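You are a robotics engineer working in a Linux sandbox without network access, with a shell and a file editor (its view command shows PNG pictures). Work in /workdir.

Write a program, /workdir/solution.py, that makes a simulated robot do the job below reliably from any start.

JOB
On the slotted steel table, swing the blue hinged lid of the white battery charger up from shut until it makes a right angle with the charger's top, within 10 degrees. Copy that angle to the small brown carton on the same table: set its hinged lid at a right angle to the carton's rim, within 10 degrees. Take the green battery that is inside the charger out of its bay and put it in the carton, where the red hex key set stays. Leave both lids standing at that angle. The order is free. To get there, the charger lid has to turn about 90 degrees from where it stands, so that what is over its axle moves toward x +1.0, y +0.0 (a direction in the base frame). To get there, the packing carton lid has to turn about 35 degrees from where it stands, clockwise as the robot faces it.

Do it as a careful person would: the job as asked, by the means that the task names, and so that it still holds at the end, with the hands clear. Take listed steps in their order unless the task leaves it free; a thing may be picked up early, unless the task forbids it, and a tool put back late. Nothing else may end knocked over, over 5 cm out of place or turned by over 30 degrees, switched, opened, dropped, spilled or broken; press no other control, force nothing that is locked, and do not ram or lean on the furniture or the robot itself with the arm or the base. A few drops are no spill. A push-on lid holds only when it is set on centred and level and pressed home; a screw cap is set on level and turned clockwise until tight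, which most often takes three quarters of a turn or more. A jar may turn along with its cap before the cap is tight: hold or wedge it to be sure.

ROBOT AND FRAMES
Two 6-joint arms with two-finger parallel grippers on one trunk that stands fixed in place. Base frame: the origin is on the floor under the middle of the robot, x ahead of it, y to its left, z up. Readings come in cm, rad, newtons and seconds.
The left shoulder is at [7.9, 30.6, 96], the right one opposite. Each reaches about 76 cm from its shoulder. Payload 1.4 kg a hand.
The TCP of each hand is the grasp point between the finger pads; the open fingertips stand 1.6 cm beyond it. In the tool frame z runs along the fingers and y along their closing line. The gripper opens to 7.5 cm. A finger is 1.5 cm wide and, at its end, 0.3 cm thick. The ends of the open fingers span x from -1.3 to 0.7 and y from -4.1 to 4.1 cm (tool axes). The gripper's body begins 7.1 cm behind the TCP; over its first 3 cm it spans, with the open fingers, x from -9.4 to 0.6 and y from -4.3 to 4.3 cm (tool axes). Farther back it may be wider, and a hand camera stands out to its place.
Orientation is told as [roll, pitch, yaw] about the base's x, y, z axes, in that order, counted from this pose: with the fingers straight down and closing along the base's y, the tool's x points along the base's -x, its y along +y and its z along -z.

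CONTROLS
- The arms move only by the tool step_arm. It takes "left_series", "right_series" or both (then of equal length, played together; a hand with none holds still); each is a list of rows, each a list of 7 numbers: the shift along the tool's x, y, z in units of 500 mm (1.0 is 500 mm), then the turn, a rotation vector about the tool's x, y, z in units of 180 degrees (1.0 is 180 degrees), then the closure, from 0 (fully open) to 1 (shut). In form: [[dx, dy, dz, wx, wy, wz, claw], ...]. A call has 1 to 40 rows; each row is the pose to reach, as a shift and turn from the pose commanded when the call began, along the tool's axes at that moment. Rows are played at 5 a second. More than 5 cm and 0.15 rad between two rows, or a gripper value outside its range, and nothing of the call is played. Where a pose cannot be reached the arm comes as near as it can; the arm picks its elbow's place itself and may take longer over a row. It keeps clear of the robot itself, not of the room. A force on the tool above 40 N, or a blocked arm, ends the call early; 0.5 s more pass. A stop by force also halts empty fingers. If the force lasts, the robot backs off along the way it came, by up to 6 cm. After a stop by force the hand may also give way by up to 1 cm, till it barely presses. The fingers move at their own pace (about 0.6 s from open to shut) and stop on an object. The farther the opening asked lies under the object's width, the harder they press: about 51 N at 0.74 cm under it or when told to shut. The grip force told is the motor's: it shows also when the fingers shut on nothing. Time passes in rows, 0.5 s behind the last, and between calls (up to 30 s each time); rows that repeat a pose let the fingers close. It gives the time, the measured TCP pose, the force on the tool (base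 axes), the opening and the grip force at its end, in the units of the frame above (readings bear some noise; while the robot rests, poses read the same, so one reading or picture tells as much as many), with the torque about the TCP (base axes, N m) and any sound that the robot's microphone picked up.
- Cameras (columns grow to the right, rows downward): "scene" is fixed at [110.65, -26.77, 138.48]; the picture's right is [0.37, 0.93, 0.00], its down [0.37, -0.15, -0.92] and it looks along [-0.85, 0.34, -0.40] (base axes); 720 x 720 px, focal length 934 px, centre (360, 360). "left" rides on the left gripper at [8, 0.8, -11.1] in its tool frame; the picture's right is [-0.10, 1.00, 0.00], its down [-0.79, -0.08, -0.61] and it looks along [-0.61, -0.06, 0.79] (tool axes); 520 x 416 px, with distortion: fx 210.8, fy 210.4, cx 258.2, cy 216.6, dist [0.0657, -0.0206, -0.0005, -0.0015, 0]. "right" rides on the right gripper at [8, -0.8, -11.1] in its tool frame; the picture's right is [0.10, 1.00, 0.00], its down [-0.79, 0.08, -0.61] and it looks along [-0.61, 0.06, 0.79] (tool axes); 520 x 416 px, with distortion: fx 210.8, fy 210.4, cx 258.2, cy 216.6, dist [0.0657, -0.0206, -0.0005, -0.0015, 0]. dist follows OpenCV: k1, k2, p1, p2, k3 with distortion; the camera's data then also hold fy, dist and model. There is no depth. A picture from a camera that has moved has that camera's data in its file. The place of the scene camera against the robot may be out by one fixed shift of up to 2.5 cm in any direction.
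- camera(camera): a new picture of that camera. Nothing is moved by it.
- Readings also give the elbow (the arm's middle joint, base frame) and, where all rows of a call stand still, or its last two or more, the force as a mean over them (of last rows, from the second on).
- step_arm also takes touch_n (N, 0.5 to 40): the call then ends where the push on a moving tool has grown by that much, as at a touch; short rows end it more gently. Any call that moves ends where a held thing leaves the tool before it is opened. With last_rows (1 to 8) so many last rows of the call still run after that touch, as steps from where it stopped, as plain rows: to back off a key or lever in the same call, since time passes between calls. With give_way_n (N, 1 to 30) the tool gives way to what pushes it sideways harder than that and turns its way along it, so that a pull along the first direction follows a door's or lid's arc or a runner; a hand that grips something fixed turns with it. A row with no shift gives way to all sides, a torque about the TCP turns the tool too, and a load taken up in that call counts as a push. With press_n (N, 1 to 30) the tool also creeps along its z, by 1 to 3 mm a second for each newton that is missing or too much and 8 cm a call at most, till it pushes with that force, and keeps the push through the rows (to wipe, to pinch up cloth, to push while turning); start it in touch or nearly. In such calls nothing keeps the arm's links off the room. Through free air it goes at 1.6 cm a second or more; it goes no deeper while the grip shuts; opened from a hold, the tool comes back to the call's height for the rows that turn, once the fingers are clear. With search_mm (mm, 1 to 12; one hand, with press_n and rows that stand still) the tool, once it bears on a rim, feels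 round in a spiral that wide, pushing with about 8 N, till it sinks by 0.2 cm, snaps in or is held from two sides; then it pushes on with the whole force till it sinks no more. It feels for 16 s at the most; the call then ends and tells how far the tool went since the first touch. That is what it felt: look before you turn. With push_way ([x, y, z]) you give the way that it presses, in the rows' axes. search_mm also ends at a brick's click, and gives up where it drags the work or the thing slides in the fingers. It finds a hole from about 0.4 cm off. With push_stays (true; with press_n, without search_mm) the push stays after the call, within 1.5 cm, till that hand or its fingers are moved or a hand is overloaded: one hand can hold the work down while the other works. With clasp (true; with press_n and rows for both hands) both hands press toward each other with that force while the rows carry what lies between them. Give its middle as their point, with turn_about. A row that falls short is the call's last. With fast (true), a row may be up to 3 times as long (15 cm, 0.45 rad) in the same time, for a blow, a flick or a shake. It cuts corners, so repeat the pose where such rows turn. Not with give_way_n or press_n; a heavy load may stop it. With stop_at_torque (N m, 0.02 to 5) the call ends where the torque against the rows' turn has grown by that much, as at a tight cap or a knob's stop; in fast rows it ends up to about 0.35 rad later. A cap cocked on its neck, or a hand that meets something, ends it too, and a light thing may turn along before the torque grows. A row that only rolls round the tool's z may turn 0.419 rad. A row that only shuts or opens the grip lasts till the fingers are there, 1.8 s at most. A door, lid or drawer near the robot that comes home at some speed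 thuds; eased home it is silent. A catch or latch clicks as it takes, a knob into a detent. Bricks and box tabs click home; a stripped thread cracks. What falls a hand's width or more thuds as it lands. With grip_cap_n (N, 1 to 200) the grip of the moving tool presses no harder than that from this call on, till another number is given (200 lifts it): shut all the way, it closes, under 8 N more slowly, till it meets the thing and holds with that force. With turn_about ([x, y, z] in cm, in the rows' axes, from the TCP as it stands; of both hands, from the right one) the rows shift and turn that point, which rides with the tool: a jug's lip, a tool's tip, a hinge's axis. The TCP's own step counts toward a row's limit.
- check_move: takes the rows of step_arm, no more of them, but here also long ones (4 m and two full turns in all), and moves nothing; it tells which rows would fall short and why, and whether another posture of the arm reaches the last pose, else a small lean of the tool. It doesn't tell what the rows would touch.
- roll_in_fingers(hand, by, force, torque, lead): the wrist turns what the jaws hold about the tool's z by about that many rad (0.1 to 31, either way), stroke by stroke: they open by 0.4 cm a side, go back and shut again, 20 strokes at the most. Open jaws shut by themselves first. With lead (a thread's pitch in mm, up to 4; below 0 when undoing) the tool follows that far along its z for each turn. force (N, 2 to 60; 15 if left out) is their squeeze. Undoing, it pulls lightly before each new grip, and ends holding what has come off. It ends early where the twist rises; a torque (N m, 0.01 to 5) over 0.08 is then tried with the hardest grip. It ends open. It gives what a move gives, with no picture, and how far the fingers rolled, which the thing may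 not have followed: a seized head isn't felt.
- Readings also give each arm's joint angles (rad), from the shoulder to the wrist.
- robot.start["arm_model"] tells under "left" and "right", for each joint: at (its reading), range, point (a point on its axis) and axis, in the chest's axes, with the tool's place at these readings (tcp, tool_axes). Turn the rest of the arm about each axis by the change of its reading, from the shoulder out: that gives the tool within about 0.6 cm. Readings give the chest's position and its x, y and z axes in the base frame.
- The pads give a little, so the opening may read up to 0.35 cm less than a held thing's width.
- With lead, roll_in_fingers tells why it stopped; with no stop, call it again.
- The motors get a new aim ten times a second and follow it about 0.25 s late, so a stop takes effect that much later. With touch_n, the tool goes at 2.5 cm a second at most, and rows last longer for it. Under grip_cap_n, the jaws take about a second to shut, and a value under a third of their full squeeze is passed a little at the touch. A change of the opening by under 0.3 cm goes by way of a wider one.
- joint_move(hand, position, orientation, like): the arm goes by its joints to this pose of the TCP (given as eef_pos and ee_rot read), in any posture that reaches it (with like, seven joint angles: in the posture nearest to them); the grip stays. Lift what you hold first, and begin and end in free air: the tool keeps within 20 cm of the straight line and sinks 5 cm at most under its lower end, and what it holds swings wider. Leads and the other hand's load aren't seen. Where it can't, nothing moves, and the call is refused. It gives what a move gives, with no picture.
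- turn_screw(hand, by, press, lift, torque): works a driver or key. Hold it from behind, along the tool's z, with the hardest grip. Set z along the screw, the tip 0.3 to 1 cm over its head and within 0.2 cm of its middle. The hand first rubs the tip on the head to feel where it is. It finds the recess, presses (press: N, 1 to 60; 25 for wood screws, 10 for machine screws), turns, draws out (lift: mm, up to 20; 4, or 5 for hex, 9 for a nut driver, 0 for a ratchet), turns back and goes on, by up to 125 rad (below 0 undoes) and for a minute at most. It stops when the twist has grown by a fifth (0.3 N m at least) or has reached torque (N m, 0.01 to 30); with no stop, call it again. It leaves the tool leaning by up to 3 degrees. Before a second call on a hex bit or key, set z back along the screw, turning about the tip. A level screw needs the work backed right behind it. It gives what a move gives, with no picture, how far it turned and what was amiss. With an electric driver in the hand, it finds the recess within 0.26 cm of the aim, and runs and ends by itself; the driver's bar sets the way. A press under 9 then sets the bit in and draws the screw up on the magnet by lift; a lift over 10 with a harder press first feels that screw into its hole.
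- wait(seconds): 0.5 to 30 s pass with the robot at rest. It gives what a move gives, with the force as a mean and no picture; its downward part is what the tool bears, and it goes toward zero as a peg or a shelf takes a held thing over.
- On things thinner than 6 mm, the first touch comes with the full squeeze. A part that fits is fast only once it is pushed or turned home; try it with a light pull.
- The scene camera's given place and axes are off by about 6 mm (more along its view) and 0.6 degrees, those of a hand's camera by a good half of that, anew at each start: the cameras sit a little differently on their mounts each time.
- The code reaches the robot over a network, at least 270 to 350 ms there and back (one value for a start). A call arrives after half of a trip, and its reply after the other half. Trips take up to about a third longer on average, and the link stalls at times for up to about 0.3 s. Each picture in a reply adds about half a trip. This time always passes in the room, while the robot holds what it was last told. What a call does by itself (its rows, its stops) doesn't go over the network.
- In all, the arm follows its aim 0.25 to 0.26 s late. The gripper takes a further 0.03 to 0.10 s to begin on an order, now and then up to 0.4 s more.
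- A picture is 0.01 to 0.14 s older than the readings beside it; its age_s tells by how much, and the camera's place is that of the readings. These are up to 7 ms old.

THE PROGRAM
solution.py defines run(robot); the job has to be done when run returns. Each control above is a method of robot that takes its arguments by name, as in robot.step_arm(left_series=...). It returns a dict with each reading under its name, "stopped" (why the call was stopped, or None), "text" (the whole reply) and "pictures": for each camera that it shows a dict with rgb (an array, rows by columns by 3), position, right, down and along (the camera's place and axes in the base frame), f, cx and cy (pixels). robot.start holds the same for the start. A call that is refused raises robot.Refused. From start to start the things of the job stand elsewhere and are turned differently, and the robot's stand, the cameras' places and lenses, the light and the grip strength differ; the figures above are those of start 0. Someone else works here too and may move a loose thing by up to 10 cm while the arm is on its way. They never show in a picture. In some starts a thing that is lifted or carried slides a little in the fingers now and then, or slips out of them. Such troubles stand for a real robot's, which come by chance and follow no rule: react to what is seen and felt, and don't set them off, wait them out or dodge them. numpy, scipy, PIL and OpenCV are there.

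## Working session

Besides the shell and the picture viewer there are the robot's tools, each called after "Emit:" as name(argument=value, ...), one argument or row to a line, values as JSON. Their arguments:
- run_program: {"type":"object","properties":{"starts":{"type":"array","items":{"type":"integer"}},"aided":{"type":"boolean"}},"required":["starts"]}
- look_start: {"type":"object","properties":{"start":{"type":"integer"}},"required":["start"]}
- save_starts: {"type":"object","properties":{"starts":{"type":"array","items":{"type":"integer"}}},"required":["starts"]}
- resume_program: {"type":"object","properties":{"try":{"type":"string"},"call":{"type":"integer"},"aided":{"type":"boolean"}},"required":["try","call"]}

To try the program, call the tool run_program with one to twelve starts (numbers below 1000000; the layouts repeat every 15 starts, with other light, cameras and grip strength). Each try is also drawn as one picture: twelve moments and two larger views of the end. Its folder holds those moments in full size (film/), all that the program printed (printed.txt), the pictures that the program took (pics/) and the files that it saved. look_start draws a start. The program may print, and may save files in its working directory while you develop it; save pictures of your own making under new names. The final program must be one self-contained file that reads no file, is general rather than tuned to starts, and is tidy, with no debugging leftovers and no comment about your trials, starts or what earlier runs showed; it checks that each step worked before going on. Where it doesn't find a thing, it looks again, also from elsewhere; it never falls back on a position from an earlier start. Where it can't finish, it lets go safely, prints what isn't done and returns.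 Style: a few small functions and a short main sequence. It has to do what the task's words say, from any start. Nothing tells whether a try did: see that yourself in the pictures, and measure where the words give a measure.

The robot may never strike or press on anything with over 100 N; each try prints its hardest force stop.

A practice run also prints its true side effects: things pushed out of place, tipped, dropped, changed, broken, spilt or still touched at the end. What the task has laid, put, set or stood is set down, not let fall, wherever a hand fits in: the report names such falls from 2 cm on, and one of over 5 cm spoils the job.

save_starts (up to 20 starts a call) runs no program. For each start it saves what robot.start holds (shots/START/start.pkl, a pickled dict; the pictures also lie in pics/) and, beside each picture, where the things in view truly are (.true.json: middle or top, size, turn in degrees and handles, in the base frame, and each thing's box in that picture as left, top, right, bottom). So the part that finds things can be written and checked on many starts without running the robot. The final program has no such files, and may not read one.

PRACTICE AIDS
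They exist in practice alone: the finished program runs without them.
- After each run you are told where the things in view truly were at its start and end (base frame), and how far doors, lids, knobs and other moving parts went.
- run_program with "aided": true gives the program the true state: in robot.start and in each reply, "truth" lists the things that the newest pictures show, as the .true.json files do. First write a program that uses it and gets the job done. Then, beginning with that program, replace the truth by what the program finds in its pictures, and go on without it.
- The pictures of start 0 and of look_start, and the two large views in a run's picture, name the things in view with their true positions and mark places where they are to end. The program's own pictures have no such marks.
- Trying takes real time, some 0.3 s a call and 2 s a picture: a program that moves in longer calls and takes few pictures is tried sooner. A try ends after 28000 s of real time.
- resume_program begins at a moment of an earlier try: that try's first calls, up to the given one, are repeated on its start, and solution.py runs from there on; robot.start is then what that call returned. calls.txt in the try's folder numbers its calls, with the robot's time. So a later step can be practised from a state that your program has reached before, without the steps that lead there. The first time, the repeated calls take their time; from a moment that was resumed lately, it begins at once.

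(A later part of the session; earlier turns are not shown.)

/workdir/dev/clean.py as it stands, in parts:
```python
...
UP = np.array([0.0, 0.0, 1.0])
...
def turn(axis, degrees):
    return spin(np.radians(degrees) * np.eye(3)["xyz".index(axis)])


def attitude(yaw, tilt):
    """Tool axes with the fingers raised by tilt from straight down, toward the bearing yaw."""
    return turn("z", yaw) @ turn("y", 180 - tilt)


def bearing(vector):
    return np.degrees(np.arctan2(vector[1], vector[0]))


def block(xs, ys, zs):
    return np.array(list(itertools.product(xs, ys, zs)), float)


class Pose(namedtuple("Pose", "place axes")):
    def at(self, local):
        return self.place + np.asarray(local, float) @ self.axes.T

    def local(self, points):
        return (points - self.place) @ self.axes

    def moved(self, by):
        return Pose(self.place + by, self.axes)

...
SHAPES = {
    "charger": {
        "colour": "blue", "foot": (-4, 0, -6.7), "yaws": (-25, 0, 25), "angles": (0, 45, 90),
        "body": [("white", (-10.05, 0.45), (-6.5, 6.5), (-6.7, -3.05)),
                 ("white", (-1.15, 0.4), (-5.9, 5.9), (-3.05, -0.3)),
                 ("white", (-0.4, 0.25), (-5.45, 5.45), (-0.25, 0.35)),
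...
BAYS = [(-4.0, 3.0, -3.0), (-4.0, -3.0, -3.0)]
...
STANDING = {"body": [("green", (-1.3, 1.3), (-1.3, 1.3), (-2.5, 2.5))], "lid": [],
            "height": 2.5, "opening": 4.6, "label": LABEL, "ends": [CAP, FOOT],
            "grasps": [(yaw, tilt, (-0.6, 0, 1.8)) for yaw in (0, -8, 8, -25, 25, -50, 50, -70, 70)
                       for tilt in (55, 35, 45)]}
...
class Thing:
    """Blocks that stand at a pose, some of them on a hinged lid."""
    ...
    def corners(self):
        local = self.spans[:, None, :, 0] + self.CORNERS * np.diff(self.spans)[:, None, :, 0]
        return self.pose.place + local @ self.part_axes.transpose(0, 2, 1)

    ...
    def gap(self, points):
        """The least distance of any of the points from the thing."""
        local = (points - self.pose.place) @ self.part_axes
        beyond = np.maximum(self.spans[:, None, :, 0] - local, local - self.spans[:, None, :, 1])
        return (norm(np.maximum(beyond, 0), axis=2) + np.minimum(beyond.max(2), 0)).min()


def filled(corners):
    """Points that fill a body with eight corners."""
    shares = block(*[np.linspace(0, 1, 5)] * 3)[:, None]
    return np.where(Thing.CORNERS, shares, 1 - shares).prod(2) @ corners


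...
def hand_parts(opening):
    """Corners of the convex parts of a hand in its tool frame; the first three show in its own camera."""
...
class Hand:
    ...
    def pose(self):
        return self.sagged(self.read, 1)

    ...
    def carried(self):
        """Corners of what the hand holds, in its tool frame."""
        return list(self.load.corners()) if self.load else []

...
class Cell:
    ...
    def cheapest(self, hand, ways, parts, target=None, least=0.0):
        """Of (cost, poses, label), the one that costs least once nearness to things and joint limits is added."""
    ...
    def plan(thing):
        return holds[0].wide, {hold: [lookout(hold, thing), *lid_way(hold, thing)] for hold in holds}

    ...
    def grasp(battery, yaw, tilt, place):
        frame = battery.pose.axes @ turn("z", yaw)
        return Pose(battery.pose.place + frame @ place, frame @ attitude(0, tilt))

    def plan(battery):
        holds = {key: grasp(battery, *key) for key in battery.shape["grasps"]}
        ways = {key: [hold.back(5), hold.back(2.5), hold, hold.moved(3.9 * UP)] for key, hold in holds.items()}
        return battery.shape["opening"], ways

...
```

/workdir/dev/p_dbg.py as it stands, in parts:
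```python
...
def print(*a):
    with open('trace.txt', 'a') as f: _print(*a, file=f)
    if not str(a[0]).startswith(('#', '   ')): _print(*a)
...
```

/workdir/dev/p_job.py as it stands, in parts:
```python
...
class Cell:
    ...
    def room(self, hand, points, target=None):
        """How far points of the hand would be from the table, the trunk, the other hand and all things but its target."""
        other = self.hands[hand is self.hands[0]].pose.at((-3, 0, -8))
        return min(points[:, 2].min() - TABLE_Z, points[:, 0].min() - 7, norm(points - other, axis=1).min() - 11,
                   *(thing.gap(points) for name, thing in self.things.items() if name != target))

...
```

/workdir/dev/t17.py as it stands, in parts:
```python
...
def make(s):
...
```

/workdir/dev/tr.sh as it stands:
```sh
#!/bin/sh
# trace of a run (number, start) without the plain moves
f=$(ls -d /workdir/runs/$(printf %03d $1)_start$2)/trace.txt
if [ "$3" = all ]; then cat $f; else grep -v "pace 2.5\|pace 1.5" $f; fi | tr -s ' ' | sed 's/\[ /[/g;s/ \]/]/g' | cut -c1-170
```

Emit:
run_program(
  starts=[450,451,452,453,454,455,456,457],
  aided=true,
)

```text
start 450: the program ran to its end; ended at 303 s after 78 calls; force stops 0; side effects: none; picture: runs/027_start450/film.png
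truly, at the start (base frame, cm): charger lid middle [56.0, -17.0, 91.2], turned to 0.1 degrees (shut 0.0, open 105.0); packing carton lid middle [43.0, 23.1, 97.6], turned to 125.0 degrees (shut 0.0, open 125.0); packing carton middle [48.6, 13.2, 88.0], turned 30.0 degrees; battery charger middle [55.2, -17.0, 88.2], turned -90.0 degrees; hex key set middle [45.6, 11.5, 86.7], turned -60.0 degrees; alkaline battery middle [69.3, 20.8, 87.9], turned -140.0 degrees; alkaline battery middle [69.3, 15.1, 87.9], turned -115.0 degrees; battery tray middle [74.5, 18.0, 85.8], turned -88.0 degrees; battery test button middle [48.5, 83.5, 87.6], slid to -0.0 (shut 0.0, open 0.3); limit switch roller lever middle [79.3, 56.6, 87.6], turned to -0.0 degrees (shut 0.0, open 9.0); tester contact slider middle [52.3, 82.8, 89.0], slid to 3.0 (shut 0.0, open 3.0); rechargeable battery middle [74.5, 14.9, 87.9], turned -65.0 degrees
truly, at the end (base frame, cm): charger lid middle [59.4, -17.0, 95.8], turned to 90.1 degrees (shut 0.0, open 105.0); packing carton lid middle [45.2, 19.2, 98.9], turned to 90.1 degrees (shut 0.0, open 125.0); rechargeable battery middle [51.9, 13.6, 87.8], turned -15.0 degrees; packing carton middle [48.6, 13.2, 88.0], turned 30.0 degrees; second sprung charger contact middle [59.7, -20.0, 95.8], slid to -0.0 (shut 0.0, open 0.2); hex key set middle [45.6, 11.5, 86.7], turned -60.0 degrees; battery charger middle [55.2, -17.0, 88.2], turned -90.0 degrees; first sprung charger contact middle [59.7, -14.0, 95.8], slid to -0.0 (shut 0.0, open 0.2); battery charger cord middle [67.8, -20.9, 86.5]; alkaline battery middle [69.3, 20.8, 87.9], turned -140.0 degrees
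truly, parts that move: charger lid turns from 0 (shut) to 105 (open) degrees: 0.1 at the start, 0.1 to 90.1 on the way, 90.1 at the end; packing carton lid turns from 0 (shut) to 125 (open) degrees: 125 at the start, 90.1 to 125 on the way, 90.1 at the end; battery test button slides from 0 (shut) to 3 (open) mm: -0 at the start, -0 to -0 on the way, -0 at the end; limit switch roller lever turns from 0 (shut) to 9 (open) degrees: -0 at the start, -0 to -0 on the way, -0 at the end; tester contact slider slides from 0 (shut) to 30 (open) mm: 30 at the start, 30 to 30 on the way, 30 at the end; second sprung charger contact slides from 0 (shut) to 2 (open) mm: -0 at the start, -0 to -0 on the way, -0 at the end; first sprung charger contact slides from 0 (shut) to 2 (open) mm: -0 at the start, -0 to -0 on the way, -0 at the end; green torch switch slides from 0 (shut) to 7 (open) mm: 0 at the start, 0 to 0 on the way, 0 at the end
stow_battery: there is no room or reach for the hand
Done: standing the charger's lid upright
Done: standing the carton's lid upright
Done: putting the battery in the carton
Done: clearing the hands

start 451: the program ran to its end; ended at 202 s after 67 calls; force stops 0; side effects: none; picture: runs/027_start451/film.png
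truly, at the start (base frame, cm): charger lid middle [51.0, -22.0, 91.2], turned to 0.1 degrees (shut 0.0, open 105.0); packing carton lid middle [45.8, 12.5, 97.6], turned to 125.0 degrees (shut 0.0, open 125.0); packing carton middle [42.0, 1.8, 88.0], turned -19.0 degrees; battery charger middle [50.2, -22.0, 88.2], turned -90.0 degrees; battery charger cord middle [62.9, -25.9, 86.5]; hex key set middle [38.7, 3.0, 86.7], turned -109.0 degrees; alkaline battery middle [64.3, 15.8, 87.9], turned -140.0 degrees; alkaline battery middle [64.3, 10.1, 87.9], turned -115.0 degrees; battery tray middle [69.5, 13.0, 85.8], turned -88.0 degrees; rechargeable battery middle [69.5, 9.9, 87.9], turned -65.0 degrees; alkaline battery middle [74.7, 15.4, 87.9], turned -40.0 degrees; zinc carbon battery middle [74.7, 9.7, 87.9], turned -15.0 degrees; limit switch roller lever middle [74.3, 51.6, 87.6], turned to -0.0 degrees (shut 0.0, open 9.0); optical fibre middle [80.0, 44.8, 91.0]
truly, at the end (base frame, cm): charger lid middle [54.4, -22.0, 95.8], turned to 90.2 degrees (shut 0.0, open 105.0); packing carton lid middle [44.4, 8.4, 98.9], turned to 90.7 degrees (shut 0.0, open 125.0); rechargeable battery middle [46.5, 2.0, 87.8], turned -26.0 degrees; packing carton middle [42.1, 1.8, 88.0], turned -20.0 degrees; second sprung charger contact middle [54.7, -25.0, 95.8], slid to -0.0 (shut 0.0, open 0.2); battery charger middle [50.2, -22.0, 88.2], turned -90.0 degrees; first sprung charger contact middle [54.7, -19.0, 95.8], slid to -0.0 (shut 0.0, open 0.2); battery charger cord middle [62.8, -25.9, 86.5]; hex key set middle [38.8, 2.9, 86.7], turned -110.0 degrees; alkaline battery middle [64.3, 15.8, 87.9], turned -140.0 degrees; battery charger plug middle [72.9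, -30.0, 87.1], turned -90.0 degrees; alkaline battery middle [64.3, 10.1, 87.9], turned -115.0 degrees
truly, parts that move: charger lid turns from 0 (shut) to 105 (open) degrees: 0.1 at the start, 0.1 to 90.2 on the way, 90.2 at the end; packing carton lid turns from 0 (shut) to 125 (open) degrees: 125 at the start, 90.7 to 125 on the way, 90.7 at the end; limit switch roller lever turns from 0 (shut) to 9 (open) degrees: -0 at the start, -0 to -0 on the way, -0 at the end; first sprung charger contact slides from 0 (shut) to 2 (open) mm: -0 at the start, -0 to -0 on the way, -0 at the end; second sprung charger contact slides from 0 (shut) to 2 (open) mm: -0 at the start, -0 to -0 on the way, -0 at the end
Done: standing the charger's lid upright
Done: standing the carton's lid upright
Done: putting the battery in the carton
Done: clearing the hands

start 452: the program ran to its end; ended at 280 s after 91 calls; force stops 0; side effects: none; picture: runs/027_start452/film.png
truly, at the start (base frame, cm): charger lid middle [56.0, -17.0, 91.2], turned to 0.1 degrees (shut 0.0, open 105.0); packing carton lid middle [49.6, 29.1, 97.6], turned to 125.0 degrees (shut 0.0, open 125.0); packing carton middle [50.5, 17.7, 88.0], turned 4.0 degrees; battery charger middle [55.2, -17.0, 88.2], turned -90.0 degrees; hex key set middle [47.0, 17.4, 86.7], turned -86.0 degrees; battery charger cord middle [67.9, -20.9, 86.5]; alkaline battery middle [69.3, 20.8, 87.9], turned -140.0 degrees; alkaline battery middle [69.3, 15.1, 87.9], turned -115.0 degrees; battery tray middle [74.5, 18.0, 85.8], turned -88.0 degrees; limit switch roller lever middle [79.3, 56.6, 87.6], turned to -0.0 degrees (shut 0.0, open 9.0); rechargeable battery middle [74.5, 14.9, 87.9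], turned -65.0 degrees
truly, at the end (base frame, cm): charger lid middle [59.4, -17.0, 95.8], turned to 89.8 degrees (shut 0.0, open 105.0); packing carton lid middle [50.0, 24.9, 98.9], turned to 92.1 degrees (shut 0.0, open 125.0); rechargeable battery middle [52.4, 17.8, 87.8], turned -53.0 degrees; packing carton middle [50.5, 17.7, 88.0], turned 4.0 degrees; hex key set middle [47.1, 17.4, 86.7], turned -86.0 degrees; second sprung charger contact middle [59.6, -20.0, 95.7], slid to -0.0 (shut 0.0, open 0.2); battery charger middle [55.2, -17.0, 88.2], turned -90.0 degrees; first sprung charger contact middle [59.7, -14.0, 95.7], slid to -0.0 (shut 0.0, open 0.2); battery charger cord middle [67.9, -20.9, 86.5]; alkaline battery middle [69.3, 20.8, 87.9], turned -140.0 degrees; alkaline battery middle [69.3, 15.1, 87.9], turned -115.0 degrees
truly, parts that move: charger lid turns from 0 (shut) to 105 (open) degrees: 0.1 at the start, -0 to 89.8 on the way, 89.8 at the end; packing carton lid turns from 0 (shut) to 125 (open) degrees: 125 at the start, 92.1 to 125 on the way, 92.1 at the end; limit switch roller lever turns from 0 (shut) to 9 (open) degrees: -0 at the start, -0 to -0 on the way, -0 at the end; second sprung charger contact slides from 0 (shut) to 2 (open) mm: -0 at the start, -0 to -0 on the way, -0 at the end; first sprung charger contact slides from 0 (shut) to 2 (open) mm: -0 at the start, -0 to -0 on the way, -0 at the end
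stow_battery: there is no room or reach for the hand
Done: standing the charger's lid upright
Done: standing the carton's lid upright
Done: putting the battery in the carton
Done: clearing the hands

start 453: the program ran to its end; ended at 220 s after 72 calls; force stops 0; side effects: none; picture: runs/027_start453/film.png
truly, at the start (base frame, cm): charger lid middle [61.0, -17.0, 91.2], turned to 0.1 degrees (shut 0.0, open 105.0); packing carton lid middle [59.2, 14.7, 97.6], turned to 125.0 degrees (shut 0.0, open 125.0); packing carton middle [57.0, 3.5, 88.0], turned -11.0 degrees; battery charger middle [60.2, -17.0, 88.2], turned -90.0 degrees; hex key set middle [53.6, 4.2, 86.7], turned -101.0 degrees; battery charger cord middle [72.9, -20.9, 86.5]; alkaline battery middle [74.3, 15.1, 87.9], turned -115.0 degrees; rechargeable battery middle [79.5, 14.9, 87.9], turned -65.0 degrees; battery charger plug middle [82.9, -25.0, 87.1], turned -90.0 degrees
truly, at the end (base frame, cm): charger lid middle [64.3, -17.0, 95.8], turned to 88.3 degrees (shut 0.0, open 105.0); packing carton lid middle [58.4, 10.3, 98.9], turned to 90.0 degrees (shut 0.0, open 125.0); rechargeable battery middle [58.8, 2.8, 87.8], turned -47.0 degrees; packing carton middle [57.0, 3.5, 88.0], turned -11.0 degrees; second sprung charger contact middle [64.5, -20.0, 95.7], slid to -0.0 (shut 0.0, open 0.2); battery charger middle [60.2, -17.0, 88.2], turned -90.0 degrees; first sprung charger contact middle [64.6, -14.0, 95.7], slid to -0.0 (shut 0.0, open 0.2); hex key set middle [53.6, 4.2, 86.7], turned -101.0 degrees
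truly, parts that move: charger lid turns from 0 (shut) to 105 (open) degrees: 0.1 at the start, 0.1 to 88.3 on the way, 88.3 at the end; packing carton lid turns from 0 (shut) to 125 (open) degrees: 125 at the start, 90 to 125 on the way, 90 at the end; second sprung charger contact slides from 0 (shut) to 2 (open) mm: -0 at the start, -0 to -0 on the way, -0 at the end; first sprung charger contact slides from 0 (shut) to 2 (open) mm: -0 at the start, -0 to -0 on the way, -0 at the end
Done: standing the charger's lid upright
Done: standing the carton's lid upright
Done: putting the battery in the carton
Done: clearing the hands

start 454: the program ran to its end; ended at 257 s after 83 calls; force stops 0; side effects: none; picture: runs/027_start454/film.png
truly, at the start (base frame, cm): charger lid middle [61.0, -17.0, 91.2], turned to 0.1 degrees (shut 0.0, open 105.0); packing carton lid middle [58.2, 14.8, 97.6], turned to 125.0 degrees (shut 0.0, open 125.0); packing carton middle [55.3, 3.8, 88.0], turned -15.0 degrees; battery charger middle [60.2, -17.0, 88.2], turned -90.0 degrees; hex key set middle [51.9, 4.7, 86.7], turned -105.0 degrees; battery charger cord middle [72.9, -20.9, 86.5]; alkaline battery middle [74.3, 20.8, 87.9], turned -140.0 degrees; alkaline battery middle [74.3, 15.1, 87.9], turned -115.0 degrees; battery tray middle [79.5, 18.0, 85.8], turned -88.0 degrees; rechargeable battery middle [79.5, 14.9, 87.9], turned -65.0 degrees; battery charger plug middle [82.9, -25.0, 87.1], turned -90.0 degrees
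truly, at the end (base frame, cm): charger lid middle [64.2, -17.1, 95.8], turned to 89.1 degrees (shut 0.0, open 105.0); packing carton lid middle [57.0, 10.5, 98.9], turned to 90.1 degrees (shut 0.0, open 125.0); rechargeable battery middle [57.8, 3.0, 87.8], turned -46.0 degrees; packing carton middle [55.3, 3.8, 88.0], turned -15.0 degrees; second sprung charger contact middle [64.4, -20.1, 95.7], slid to -0.0 (shut 0.0, open 0.2); battery charger middle [60.1, -17.0, 88.2], turned -91.0 degrees; first sprung charger contact middle [64.5, -14.1, 95.7], slid to -0.0 (shut 0.0, open 0.2); hex key set middle [51.9, 4.7, 86.7], turned -105.0 degrees
truly, parts that move: charger lid turns from 0 (shut) to 105 (open) degrees: 0.1 at the start, 0.1 to 89.5 on the way, 89.1 at the end; packing carton lid turns from 0 (shut) to 125 (open) degrees: 125 at the start, 90.1 to 125 on the way, 90.1 at the end; second sprung charger contact slides from 0 (shut) to 2 (open) mm: -0 at the start, -0 to -0 on the way, -0 at the end; first sprung charger contact slides from 0 (shut) to 2 (open) mm: -0 at the start, -0 to -0 on the way, -0 at the end
Done: standing the charger's lid upright
Done: standing the carton's lid upright
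Done: putting the battery in the carton
Done: clearing the hands

start 455: the program ran to its end; ended at 197 s after 69 calls; force stops 0; side effects: none; picture: runs/027_start455/film.png
truly, at the start (base frame, cm): charger lid middle [56.0, -27.0, 91.2], turned to 0.1 degrees (shut 0.0, open 105.0); packing carton lid middle [59.0, -0.7, 97.6], turned to 125.0 degrees (shut 0.0, open 125.0); packing carton middle [48.8, -5.8, 88.0], turned -63.0 degrees; battery charger middle [55.2, -27.0, 88.2], turned -90.0 degrees; battery charger cord middle [67.9, -30.9, 86.5]; hex key set middle [47.2, -2.7, 86.7], turned -153.0 degrees; alkaline battery middle [69.3, 10.8, 87.9], turned -140.0 degrees; alkaline battery middle [69.3, 5.1, 87.9], turned -115.0 degrees; battery tray middle [74.5, 8.0, 85.8], turned -88.0 degrees; rechargeable battery middle [74.5, 4.9, 87.9], turned -65.0 degrees
truly, at the end (base frame, cm): charger lid middle [59.3, -27.0, 95.8], turned to 88.9 degrees (shut 0.0, open 105.0); packing carton lid middle [55.0, -2.7, 98.9], turned to 89.9 degrees (shut 0.0, open 125.0); rechargeable battery middle [52.0, -8.3, 87.8], turned -71.0 degrees; packing carton middle [48.8, -5.8, 88.0], turned -63.0 degrees; second sprung charger contact middle [59.6, -30.0, 95.7], slid to -0.0 (shut 0.0, open 0.2); battery charger middle [55.2, -27.0, 88.2], turned -90.0 degrees; first sprung charger contact middle [59.6, -24.0, 95.7], slid to -0.0 (shut 0.0, open 0.2); hex key set middle [47.2, -2.7, 86.7], turned -153.0 degrees; battery charger cord middle [67.8, -30.9, 86.5]; tester contact slider middle [52.3, 72.8, 89.0], slid to 3.0 (shut 0.0, open 3.0)
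truly, parts that move: charger lid turns from 0 (shut) to 105 (open) degrees: 0.1 at the start, 0 to 88.9 on the way, 88.9 at the end; packing carton lid turns from 0 (shut) to 125 (open) degrees: 125 at the start, 89.9 to 125 on the way, 89.9 at the end; first sprung charger contact slides from 0 (shut) to 2 (open) mm: -0 at the start, -0 to -0 on the way, -0 at the end; second sprung charger contact slides from 0 (shut) to 2 (open) mm: -0 at the start, -0 to -0 on the way, -0 at the end; tester contact slider slides from 0 (shut) to 30 (open) mm: 30 at the start, 30 to 30 on the way, 30 at the end
Done: standing the charger's lid upright
Done: standing the carton's lid upright
Done: putting the battery in the carton
Done: clearing the hands

start 456: the program ran to its end; ended at 214 s after 77 calls; force stops 0; side effects: none; picture: runs/027_start456/film.png
truly, at the start (base frame, cm): charger lid middle [56.0, -22.0, 91.2], turned to 0.1 degrees (shut 0.0, open 105.0); packing carton lid middle [58.7, 9.9, 97.6], turned to 125.0 degrees (shut 0.0, open 125.0); packing carton middle [48.3, 5.3, 88.0], turned -66.0 degrees; battery charger middle [55.2, -22.0, 88.2], turned -90.0 degrees; hex key set middle [46.9, 8.5, 86.7], turned -156.0 degrees; battery charger cord middle [67.9, -25.9, 86.5]; alkaline battery middle [69.3, 15.8, 87.9], turned -140.0 degrees; alkaline battery middle [69.3, 10.1, 87.9], turned -115.0 degrees; battery charger plug middle [77.9, -30.0, 87.1], turned -90.0 degrees; battery tray middle [74.5, 13.0, 85.8], turned -88.0 degrees; rechargeable battery middle [74.5, 9.9, 87.9], turned -65.0 degrees; alkaline battery middle [79.7, 15.4, 87.9], turned -40.0 degrees; limit switch roller lever middle [79.3, 51.6, 87.6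], turned to -0.0 degrees (shut 0.0, open 9.0); zinc carbon battery middle [79.7, 9.7, 87.9], turned -15.0 degrees
truly, at the end (base frame, cm): charger lid middle [59.3, -22.0, 95.8], turned to 88.7 degrees (shut 0.0, open 105.0); packing carton lid middle [54.6, 8.1, 98.9], turned to 90.2 degrees (shut 0.0, open 125.0); rechargeable battery middle [51.1, 2.2, 87.8], turned -59.0 degrees; packing carton middle [48.3, 5.3, 88.0], turned -66.0 degrees; second sprung charger contact middle [59.6, -25.0, 95.7], slid to -0.0 (shut 0.0, open 0.2); battery charger middle [55.2, -22.0, 88.2], turned -90.0 degrees; first sprung charger contact middle [59.6, -19.0, 95.7], slid to -0.0 (shut 0.0, open 0.2); hex key set middle [46.9, 8.5, 86.7], turned -156.0 degrees; battery charger cord middle [67.9, -25.9, 86.5]
truly, parts that move: charger lid turns from 0 (shut) to 105 (open) degrees: 0.1 at the start, 0.1 to 88.7 on the way, 88.7 at the end; packing carton lid turns from 0 (shut) to 125 (open) degrees: 125 at the start, 90.2 to 125 on the way, 90.2 at the end; limit switch roller lever turns from 0 (shut) to 9 (open) degrees: -0 at the start, -0 to -0 on the way, -0 at the end; second sprung charger contact slides from 0 (shut) to 2 (open) mm: -0 at the start, -0 to -0 on the way, -0 at the end; first sprung charger contact slides from 0 (shut) to 2 (open) mm: -0 at the start, -0 to -0 on the way, -0 at the end
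Done: standing the charger's lid upright
Done: standing the carton's lid upright
Done: putting the battery in the carton
Done: clearing the hands

start 457: the program ran to its end; ended at 220 s after 77 calls; force stops 0; side effects: none; picture: runs/027_start457/film.png
truly, at the start (base frame, cm): charger lid middle [56.0, -22.0, 91.2], turned to 0.1 degrees (shut 0.0, open 105.0); packing carton lid middle [58.6, 9.5, 97.6], turned to 125.0 degrees (shut 0.0, open 125.0); packing carton middle [50.2, 1.9, 88.0], turned -48.0 degrees; battery charger middle [55.2, -22.0, 88.2], turned -90.0 degrees; hex key set middle [47.9, 4.5, 86.7], turned -138.0 degrees; battery charger cord middle [67.9, -25.9, 86.5]; alkaline battery middle [69.3, 15.8, 87.9], turned -140.0 degrees; alkaline battery middle [69.3, 10.1, 87.9], turned -115.0 degrees; battery charger plug middle [77.9, -30.0, 87.1], turned -90.0 degrees; battery tray middle [74.5, 13.0, 85.8], turned -88.0 degrees; rechargeable battery middle [74.5, 9.9, 87.9], turned -65.0 degrees; alkaline battery middle [79.7, 15.4, 87.9], turned -40.0 degrees; zinc carbon battery middle [79.7, 9.7, 87.9], turned -15.0 degrees
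truly, at the end (base frame, cm): charger lid middle [59.2, -22.1, 95.8], turned to 88.4 degrees (shut 0.0, open 105.0); packing carton lid middle [55.4, 6.6, 98.9], turned to 90.7 degrees (shut 0.0, open 125.0); rechargeable battery middle [54.8, -0.6, 87.8], turned -61.0 degrees; packing carton middle [50.2, 1.9, 88.0], turned -48.0 degrees; second sprung charger contact middle [59.4, -25.1, 95.7], slid to -0.0 (shut 0.0, open 0.2); battery charger middle [55.1, -22.0, 88.2], turned -91.0 degrees; first sprung charger contact middle [59.5, -19.1, 95.7], slid to -0.0 (shut 0.0, open 0.2); hex key set middle [47.9, 4.5, 86.7], turned -138.0 degrees; battery charger cord middle [67.7, -26.1, 86.5]; alkaline battery middle [69.3, 15.8, 87.9], turned -140.0 degrees
truly, parts that move: charger lid turns from 0 (shut) to 105 (open) degrees: 0.1 at the start, 0.1 to 88.5 on the way, 88.4 at the end; packing carton lid turns from 0 (shut) to 125 (open) degrees: 125 at the start, 90.7 to 125 on the way, 90.7 at the end; second sprung charger contact slides from 0 (shut) to 2 (open) mm: -0 at the start, -0 to -0 on the way, -0 at the end; first sprung charger contact slides from 0 (shut) to 2 (open) mm: -0 at the start, -0 to -0 on the way, -0 at the end
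Done: standing the charger's lid upright
Done: standing the carton's lid upright
Done: putting the battery in the carton
Done: clearing the hands
```

```bash
cd /workdir/runs; for d in 027_*; do echo $d; grep -A1 "rooms" $d/trace.txt | cut -c1-200 | tr -s ' ' | sed 's/ err .*//'; done; cd ../dev; ./tr.sh 27 454 | grep "chose\|grip\|angle" | grep -v scene | cut -c1-130
```

```text
027_start450
 rooms [ 1.8 2.6 3.5 4.3 5.1 5.9 6.7 7.6 8.4 9.3 10.2 11. 11.1 10.4 9.8 9.2 8.7 8.2 8.2]
#2 t=11.7 move right pace 2.5 to [ 32. -36. 103.]
027_start451
027_start452
 rooms [ 1.7 2.5 3.3 4.1 5. 5.8 6.7 7.5 8.4 9.2 10.1 11. 11.1 10.4 9.8 9.2 8.7 8.2 8.2]
#2 t=11.8 move right pace 2.5 to [ 32. -36. 103.]
027_start453
 rooms [ 1.8 2.6 3.4 4.2 5.1 5.9 6.7 7.6 8.4 9.3 10.1 11. 11. 10.4 9.8 9.2 8.7 8.2 8.2]
#2 t=12.7 move right pace 2.5 to [ 32. -36.01 103. ]
027_start454
 rooms [ 1.8 2.6 3.4 4.2 5. 5.9 6.7 7.5 8.4 9.3 10.1 11. 11. 10.4 9.8 9.2 8.7 8.2 8.2]
#2 t=11.7 move right pace 2.5 to [ 32. -36.01 103. ]
--
 rooms [1.7 2.7 3.6 4.6 5.6 5.4 5.1 4.9 4.7 4.5 4.5 4.7 4.4 4. 3.7 3.6 3.5 3.4 3.3 3.3 3.3 3.3 3.5 3.9 4.4 4.9 5.5 5.5]
#49 t=147.4 move right pace 2.5 to [56.85 2.61 97.78]
027_start455
027_start456
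027_start457
 chose right (0, 0, 46, 10)
#5 grip right (6.0,) -> 5.99 0.0
#7 right charger [65.96 -16.27 91.72] yaw -0.7 angle -0.7 merit 66 | true [65. -17. 91.7] yaw 0.0 angle 0.1
 chose right (0, 0, 46, 10)
#9 right charger [65.87 -16.63 91.62] yaw -0.7 angle -0.2 merit 61 | true [65. -17. 91.7] yaw 0.0 angle 0.1
#13 grip right (0.0, 2.5) -> 3.58 6.4
#15 right charger [65.74 -16.71 91.76] yaw -0.6 angle 13.7 merit 65 | true [64.9 -17.1 91.7] yaw -1.0 angle 15.1
#16 grip right (6.0,) -> 5.98 0.2
 chose right (0, 0, 46, 10)
#19 right charger [65.73 -16.75 91.8] yaw -0.7 angle 14.7 merit 57 | true [64.9 -17.1 91.7] yaw -1.0 angle 15.2
 chose right (0, 0, 46, 10)
#21 right charger [65.73 -16.67 91.74] yaw -0.7 angle 13.7 merit 55 | true [64.9 -17.1 91.7] yaw -1.0 angle 15.2
#25 grip right (0.0, 2.5) -> 3.58 6.2
#27 right charger [65.68 -16.84 91.84] yaw -0.8 angle 33.9 merit 58 | true [64.8 -17.1 91.7] yaw -1.0 angle 35.0
#29 right charger [65.64 -16.87 91.9] yaw -0.9 angle 60.5 merit 58 | true [64.8 -17.1 91.7] yaw -1.0 angle 61.6
#31 right charger [65.47 -16.85 91.7] yaw -0.8 angle 87.0 merit 49 | true [64.8 -17.1 91.7] yaw -1.0 angle 86.3
#33 right charger [65.48 -16.74 91.73] yaw -0.7 angle 89.9 merit 50 | true [64.8 -17.1 91.7] yaw -1.0 angle 89.4
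#34 grip right (6.0,) -> 5.98 0.1
 chose right (0, 0, 46, 10)
#37 right charger [65.51 -16.63 91.84] yaw -0.8 angle 88.7 merit 52 | true [64.8 -17.1 91.7] yaw -1.0 angle 89.2
 chose right (0, 55, (-0.6, 0, 1.8))
#39 grip right (4.6,) -> 4.59 0.0
#45 grip right (0, 30) -> 2.5 26.3
 chose right ((47.58180302068608), 30, ((-7.0), (-3.0), (-5.8)))
#50 right carton [58. 10.95 90.68] yaw 75.4 angle 124.7 merit 89 | true [57.1 10.6 91.1] yaw 75.0 angle 125.0 keys [1.45 5.45]
 chose right ((47.58180302068608), 15, ((-7.0), (-3.0), (-5.8)))
#52 right carton [57.75 10.82 90.99] yaw 75.3 angle 125.1 merit 80 | true [57.1 10.6 91.1] yaw 75.0 angle 125.0 keys [1.45 5.45]
#55 grip right (4.3,) -> 4.32 0.1
#60 grip right (7.5,) -> 7.5 0.1
 chose left (9.3, -90, 68, 10)
#63 left carton [58.17 10.12 91.11] yaw 75.3 angle 123.9 merit 109 | true [57.1 10.6 91.1] yaw 75.0 angle 125.0 keys [1.45 5.45]
 chose left (9.3, -90, 68, 10)
#65 left carton [57.95 10.13 91.09] yaw 75.0 angle 124.9 merit 115 | true [57.1 10.6 91.1] yaw 75.0 angle 125.0 keys [1.45 5.45]
#69 grip left (3.0, 2.5) -> 3.0 0.0
#71 left carton [57.17 10.28 91.08] yaw 75.5 angle 107.6 merit 125 | true [57.1 10.6 91.1] yaw 75.0 angle 107.5 keys [1.45 5.45]
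#73 left carton [57.69 9.94 90.96] yaw 75.3 angle 92.9 merit 131 | true [57.1 10.6 91.1] yaw 75.0 angle 92.0 keys [1.45 5.45]
#75 left carton [57.81 9.95 90.9] yaw 75.4 angle 91.1 merit 125 | true [57.1 10.6 91.1] yaw 75.0 angle 90.1 keys [1.45 5.45]
#76 grip left (7.5,) -> 7.51 0.1
 chose left (9.3, -90, 68, 10)
#79 left carton [58.28 10.47 90.98] yaw 75.3 angle 90.0 merit 100 | true [57.1 10.6 91.1] yaw 75.0 angle 90.1 keys [1.45 5.45]
```

```bash
cd /workdir/dev; cat > t19.py <<'E'
import sys, time
from t17 import *
import clean
np.set_printoptions(precision=0, suppress=True, linewidth=200)
rng = np.random.default_rng(int(sys.argv[1]))
c = make(0)
class Stop(Exception): pass
def costs(name, hands, plan, **limits):
    opening, ways = plan(c.things[name])
    out = []
    for hand in hands:
        cost, key = c.cheapest(hand, [(4*k/len(ways), ways[key], key) for k, key in enumerate(ways)], hand_parts(opening), **limits) if ways else (np.inf, None)
        out.append((hand.side[0], round(cost) if np.isfinite(cost) else 'inf'))
    raise Stop(out)
c.approach = costs; c.survey = lambda: None
def tryit(f, *a):
    try: f(c, *a)
    except Stop as e: return e.args[0]
for i in range(int(sys.argv[2])):
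    while True:
        hx, hy = rng.choice([55, 60, 65]), rng.choice([-17, -22, -27])
        ch = Thing(SHAPES['charger'], Pose(np.array([hx, hy, 91.7]), np.eye(3)), 90)
        yaw = rng.uniform(-10, 140); mid = np.array([hx + rng.uniform(-15, -6), hy + rng.uniform(18, 37), 91.1])
        ca = Thing(SHAPES['carton'], Pose(mid + turn('z', yaw) @ (7, 0, 0), turn('z', yaw)), 125)
        if ch.gap(filled(ca.corners()[0])) > 2 and ca.corners()[0][:, 0].min() > hx - 24 and ca.corners()[0][:, 0].max() < hx + 6: break
    c.things = dict(charger=ch, carton=ca, keys=Thing({"body": [("red", (-12.3, -1.7), (1.5, 5.5), (-5.8, -3.0))], "lid": []}, ca.pose))
    lid = tryit(stand_lid, 'carton')
    c.things['charger'] = Thing(ch.shape, ch.pose, 0); chl = tryit(stand_lid, 'charger'); c.things['charger'] = ch
    bat = Thing(STANDING, Pose(ch.pose.at(BAYS[0]), np.eye(3))); c.things['battery'] = bat
    pick = tryit(pick_battery, None); del c.things['battery']
    puts = []
    for h in c.hands:
        g = grasp(bat, 0, 55, (-0.6, 0, 1.8))
        h.load = Thing(STANDING, Pose(g.local(bat.pose.place), g.axes.T @ bat.pose.axes)); h.opening = 2.5
        puts += tryit(put_battery, 'carton', block((-7, -9, -5, -10.5, -3.5), range(-8, 9), [-5.8]), 1.2)
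        if h.side == 'right': relay = tryit(clear_hands)
        h.load = None
    print(hx, hy, mid[:2], round(yaw), 'chlid', chl[0], 'pick', pick[0], 'put', puts, 'relay', relay, 'lid', lid, flush=True)
E
(timeout 560 python3 t19.py 1 22 > /tmp/a.txt 2>&1 &) ; timeout 560 python3 t19.py 2 22 > /tmp/b.txt 2>&1; cat /tmp/a.txt /tmp/b.txt | tr -d "'"
```

```text
55 -17 [47.  9.] 53 chlid (r, 0) pick (r, 127) put [(r, 1), (l, 3)] relay [(r, 1)] lid [(l, 1), (r, inf)]
60 -22 [52.  6.] -6 chlid (r, 0) pick (r, 127) put [(r, 2), (l, 2)] relay [(r, 1)] lid [(l, 6), (r, 3)]
55 -27 [44. 10.] 32 chlid (r, 2) pick (r, 127) put [(r, 1), (l, 2)] relay [(r, 1)] lid [(l, 2), (r, inf)]
65 -27 [55. -4.] 99 chlid (r, 0) pick (r, 127) put [(r, 10), (l, inf)] relay [(r, 3)] lid [(l, 0), (r, 0)]
65 -17 [55.  3.] 135 chlid (r, 1) pick (r, 127) put [(r, inf), (l, inf)] relay [(r, inf)] lid [(l, 5), (r, 0)]
60 -22 [51. 13.] 107 chlid (r, 0) pick (r, 127) put [(r, inf), (l, 13)] relay [(r, 1)] lid [(l, 5), (r, 4)]
60 -17 [49.  2.] 69 chlid (r, 0) pick (r, 127) put [(r, 3), (l, 15)] relay [(r, 3)] lid [(l, 2), (r, 3)]
60 -22 [50.  1.] 118 chlid (r, 0) pick (r, 127) put [(r, 11), (l, inf)] relay [(r, 6)] lid [(l, 5), (r, 0)]
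60 -27 [50.  5.] 66 chlid (r, 0) pick (r, 127) put [(r, 2), (l, 9)] relay [(r, 1)] lid [(l, 2), (r, 7)]
55 -17 [46. 16.] 113 chlid (r, 0) pick (r, 127) put [(r, inf), (l, 16)] relay [(r, 1)] lid [(l, 38), (r, 4)]
55 -27 [48. -0.] 119 chlid (r, 2) pick (r, 127) put [(r, 6), (l, 30)] relay [(r, 2)] lid [(l, 31), (r, 0)]
60 -17 [51. 15.] -9 chlid (r, 0) pick (r, 127) put [(r, 4), (l, 1)] relay [(r, 1)] lid [(l, 38), (r, 2)]
60 -27 [52.  8.] 128 chlid (r, 0) pick (r, 127) put [(r, inf), (l, 33)] relay [(r, 1)] lid [(l, 9), (r, 0)]
55 -22 [47.  0.] 27 chlid (r, 1) pick (r, 127) put [(r, 1), (l, 3)] relay [(r, 6)] lid [(l, 1), (r, inf)]
65 -27 [57. -6.] -1 chlid (r, 0) pick (r, 127) put [(r, 2), (l, 9)] relay [(r, 2)] lid [(r, inf), (l, 33)]
60 -22 [47.  4.] -9 chlid (r, 0) pick (r, 127) put [(r, 2), (l, 2)] relay [(r, 3)] lid [(l, 4), (r, 37)]
60 -17 [48. 15.] 85 chlid (r, 0) pick (r, 127) put [(r, 12), (l, 13)] relay [(r, 1)] lid [(l, 5), (r, inf)]
60 -22 [53.  8.] 55 chlid (r, 0) pick (r, 127) put [(r, 3), (l, 5)] relay [(r, 1)] lid [(l, 0), (r, inf)]
55 -27 [45. -5.] 41 chlid (r, 2) pick (r, 127) put [(r, 1), (l, 8)] relay [(r, 2)] lid [(r, 12), (l, 0)]
65 -17 [56.  3.] 104 chlid (r, 1) pick (r, 127) put [(r, inf), (l, inf)] relay [(r, 9)] lid [(l, 0), (r, 0)]
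55 -22 [46.  5.] 53 chlid (r, 1) pick (r, 127) put [(r, 2), (l, 4)] relay [(r, 1)] lid [(l, 2), (r, inf)]
55 -22 [47.  3.] 116 chlid (r, 1) pick (r, 127) put [(r, 5), (l, inf)] relay [(r, 4)] lid [(l, 110), (r, 1)]
60 -17 [50.  4.] 89 chlid (r, 0) pick (r, 127) put [(r, 5), (l, 16)] relay [(r, 7)] lid [(l, 2), (r, 1)]
65 -22 [54.  8.] 90 chlid (r, 0) pick (r, 127) put [(r, 11), (l, inf)] relay [(r, 1)] lid [(l, 2), (r, 2)]
65 -27 [54. -5.] 92 chlid (r, 0) pick (r, 127) put [(r, 4), (l, inf)] relay [(r, 4)] lid [(r, 0), (l, 0)]
55 -22 [48. 11.] 67 chlid (r, 1) pick (r, 127) put [(r, 2), (l, 4)] relay [(r, 1)] lid [(l, 4), (r, inf)]
65 -17 [54. 14.] 129 chlid (r, 1) pick (r, 127) put [(r, inf), (l, 18)] relay [(r, 1)] lid [(l, 6), (r, 0)]
65 -17 [52. 18.] 6 chlid (r, 1) pick (r, 127) put [(r, 12), (l, 2)] relay [(r, 1)] lid [(l, 5), (r, inf)]
60 -27 [51. -1.] 117 chlid (r, 0) pick (r, 127) put [(r, 9), (l, inf)] relay [(r, 4)] lid [(l, 5), (r, 0)]
60 -22 [53.  4.] 79 chlid (r, 0) pick (r, 127) put [(r, 4), (l, 20)] relay [(r, 1)] lid [(l, 2), (r, 2)]
60 -27 [52.  0.] 82 chlid (r, 0) pick (r, 127) put [(r, 4), (l, inf)] relay [(r, 1)] lid [(l, 1), (r, 1)]
55 -27 [45. -5.] 41 chlid (r, 2) pick (r, 127) put [(r, 1), (l, 6)] relay [(r, 1)] lid [(r, 15), (l, 0)]
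55 -17 [46. 10.] -4 chlid (r, 0) pick (r, 127) put [(r, 2), (l, 2)] relay [(r, 2)] lid [(l, 4), (r, 6)]
65 -22 [54. -0.] 105 chlid (r, 0) pick (r, 127) put [(r, inf), (l, inf)] relay [(r, 8)] lid [(l, 1), (r, 0)]
65 -17 [55.  3.] 17 chlid (r, 1) pick (r, 127) put [(r, 1), (l, 3)] relay [(r, 2)] lid [(l, 2), (r, inf)]
60 -22 [50. 14.] 83 chlid (r, 0) pick (r, 127) put [(r, 9), (l, 10)] relay [(r, 1)] lid [(l, 4), (r, inf)]
65 -27 [56.  1.] 76 chlid (r, 0) pick (r, 127) put [(r, 5), (l, inf)] relay [(r, 1)] lid [(l, 1), (r, 2)]
60 -27 [51.  2.] 24 chlid (r, 0) pick (r, 127) put [(r, 1), (l, 3)] relay [(r, 1)] lid [(l, 2), (r, inf)]
55 -17 [48. 16.] 34 chlid (r, 0) pick (r, 127) put [(r, 2), (l, 2)] relay [(r, 1)] lid [(l, 2), (r, inf)]
60 -17 [54.  9.] -1 chlid (r, 0) pick (r, 127) put [(r, 3), (l, 2)] relay [(r, 2)] lid [(l, 6), (r, 61)]
55 -17 [44.  8.] -3 chlid (r, 0) pick (r, 127) put [(r, 2), (l, 2)] relay [(r, 2)] lid [(l, 4), (r, 47)]
65 -22 [51. -0.] -9 chlid (r, 0) pick (r, 127) put [(r, 2), (l, 2)] relay [(r, 2)] lid [(r, 135), (l, 4)]
65 -22 [56.  1.] 35 chlid (r, 0) pick (r, 127) put [(r, 1), (l, 8)] relay [(r, 3)] lid [(l, 1), (r, inf)]
55 -22 [48. 12.] 90 chlid (r, 1) pick (r, 127) put [(r, 7), (l, 15)] relay [(r, 1)] lid [(l, 5), (r, inf)]
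```

```bash
cd /workdir/dev; cat > t20.py <<'E'
import sys, time
from t17 import *
np.set_printoptions(precision=0, suppress=True, linewidth=200)
c = make(0)
for hx, hy, mx, my, yaw in [(65,-17,55,3,135),(65,-17,56,3,104),(65,-22,54,0,105),(65,-22,56,10,92),(60,-17,48.6,13.2,120),(60,-17,50.5,17.7,94),(65,-17,53.7,12.2,66)]:
    ch = Thing(SHAPES['charger'], Pose(np.array([hx, hy, 91.7]), np.eye(3)), 90); mid = np.array([mx, my, 91.1])
    ca = Thing(SHAPES['carton'], Pose(mid + turn('z', yaw) @ (7, 0, 0), turn('z', yaw)), 125)
    c.things = dict(charger=ch, carton=ca, keys=Thing({"body": [("red", (-12.3, -1.7), (1.5, 5.5), (-5.8, -3.0))], "lid": []}, ca.pose))
    bat = Thing(STANDING, Pose(ch.pose.at(BAYS[0]), np.eye(3)))
    print(hx, hy, mx, my, yaw)
    for h in c.hands:
        g = grasp(bat, 0, 55, (-0.6, 0, 1.8))
        h.load = Thing(STANDING, Pose(g.local(bat.pose.place), g.axes.T @ bat.pose.axes)); h.opening = 2.5
        spots = block((-7, -9, -5, -10.5, -3.5), range(-8, 9), [-5.8])
        def resting(thing, tilt, yaw, spot):
            axes = attitude(bearing(thing.pose.at(spots[0]) - h.arm.pivots[0]) + yaw, tilt)
            middle, lowest = axes @ h.load.pose.place, (h.carried()[0] @ axes[2]).min()
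            return Pose(thing.pose.at(spot) - np.r_[middle[:2], lowest], axes)
        free = [tuple(s) for s in spots if c.room(h, ca.pose.at([s]) + 3.5*UP) > 2.9]
        out = []
        for tilt in (55, 48, 42, 35, 28, 20):
            ways = [(0, [resting(ca, tilt, y, s).moved(by*UP) for by in (8,3,0)], (y, s[:2])) for y in (0,-15,15,-30,30,-45,45,-60,60) for s in free]
            cost, key = c.cheapest(h, ways, hand_parts(4.3), least=0.1)
            out.append(f'{tilt}:{cost:.0f}')
        print('   ', h.side, out, flush=True); h.load = None
E
timeout 570 python3 t20.py
```

```text
65 -17 55 3 135
    right ['55:inf', '48:82', '42:56', '35:inf', '28:inf', '20:inf']
    left ['55:inf', '48:inf', '42:inf', '35:160', '28:inf', '20:inf']
65 -17 56 3 104
    right ['55:32', '48:46', '42:71', '35:inf', '28:inf', '20:inf']
    left ['55:inf', '48:83', '42:42', '35:inf', '28:inf', '20:inf']
65 -22 54 0 105
    right ['55:20', '48:32', '42:20', '35:140', '28:inf', '20:inf']
    left ['55:101', '48:83', '42:63', '35:inf', '28:inf', '20:inf']
65 -22 56 10 92
    right ['55:30', '48:inf', '42:inf', '35:inf', '28:inf', '20:inf']
    left ['55:inf', '48:83', '42:25', '35:5', '28:inf', '20:inf']
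60 -17 48.6 13.2 120
    right ['55:86', '48:83', '42:inf', '35:inf', '28:inf', '20:inf']
    left ['55:81', '48:81', '42:9', '35:0', '28:0', '20:4']
60 -17 50.5 17.7 94
    right ['55:32', '48:inf', '42:inf', '35:inf', '28:inf', '20:inf']
    left ['55:88', '48:40', '42:10', '35:0', '28:0', '20:2']
65 -17 53.7 12.2 66
    right ['55:15', '48:42', '42:inf', '35:inf', '28:inf', '20:inf']
    left ['55:6', '48:7', '42:8', '35:1', '28:4', '20:inf']
```

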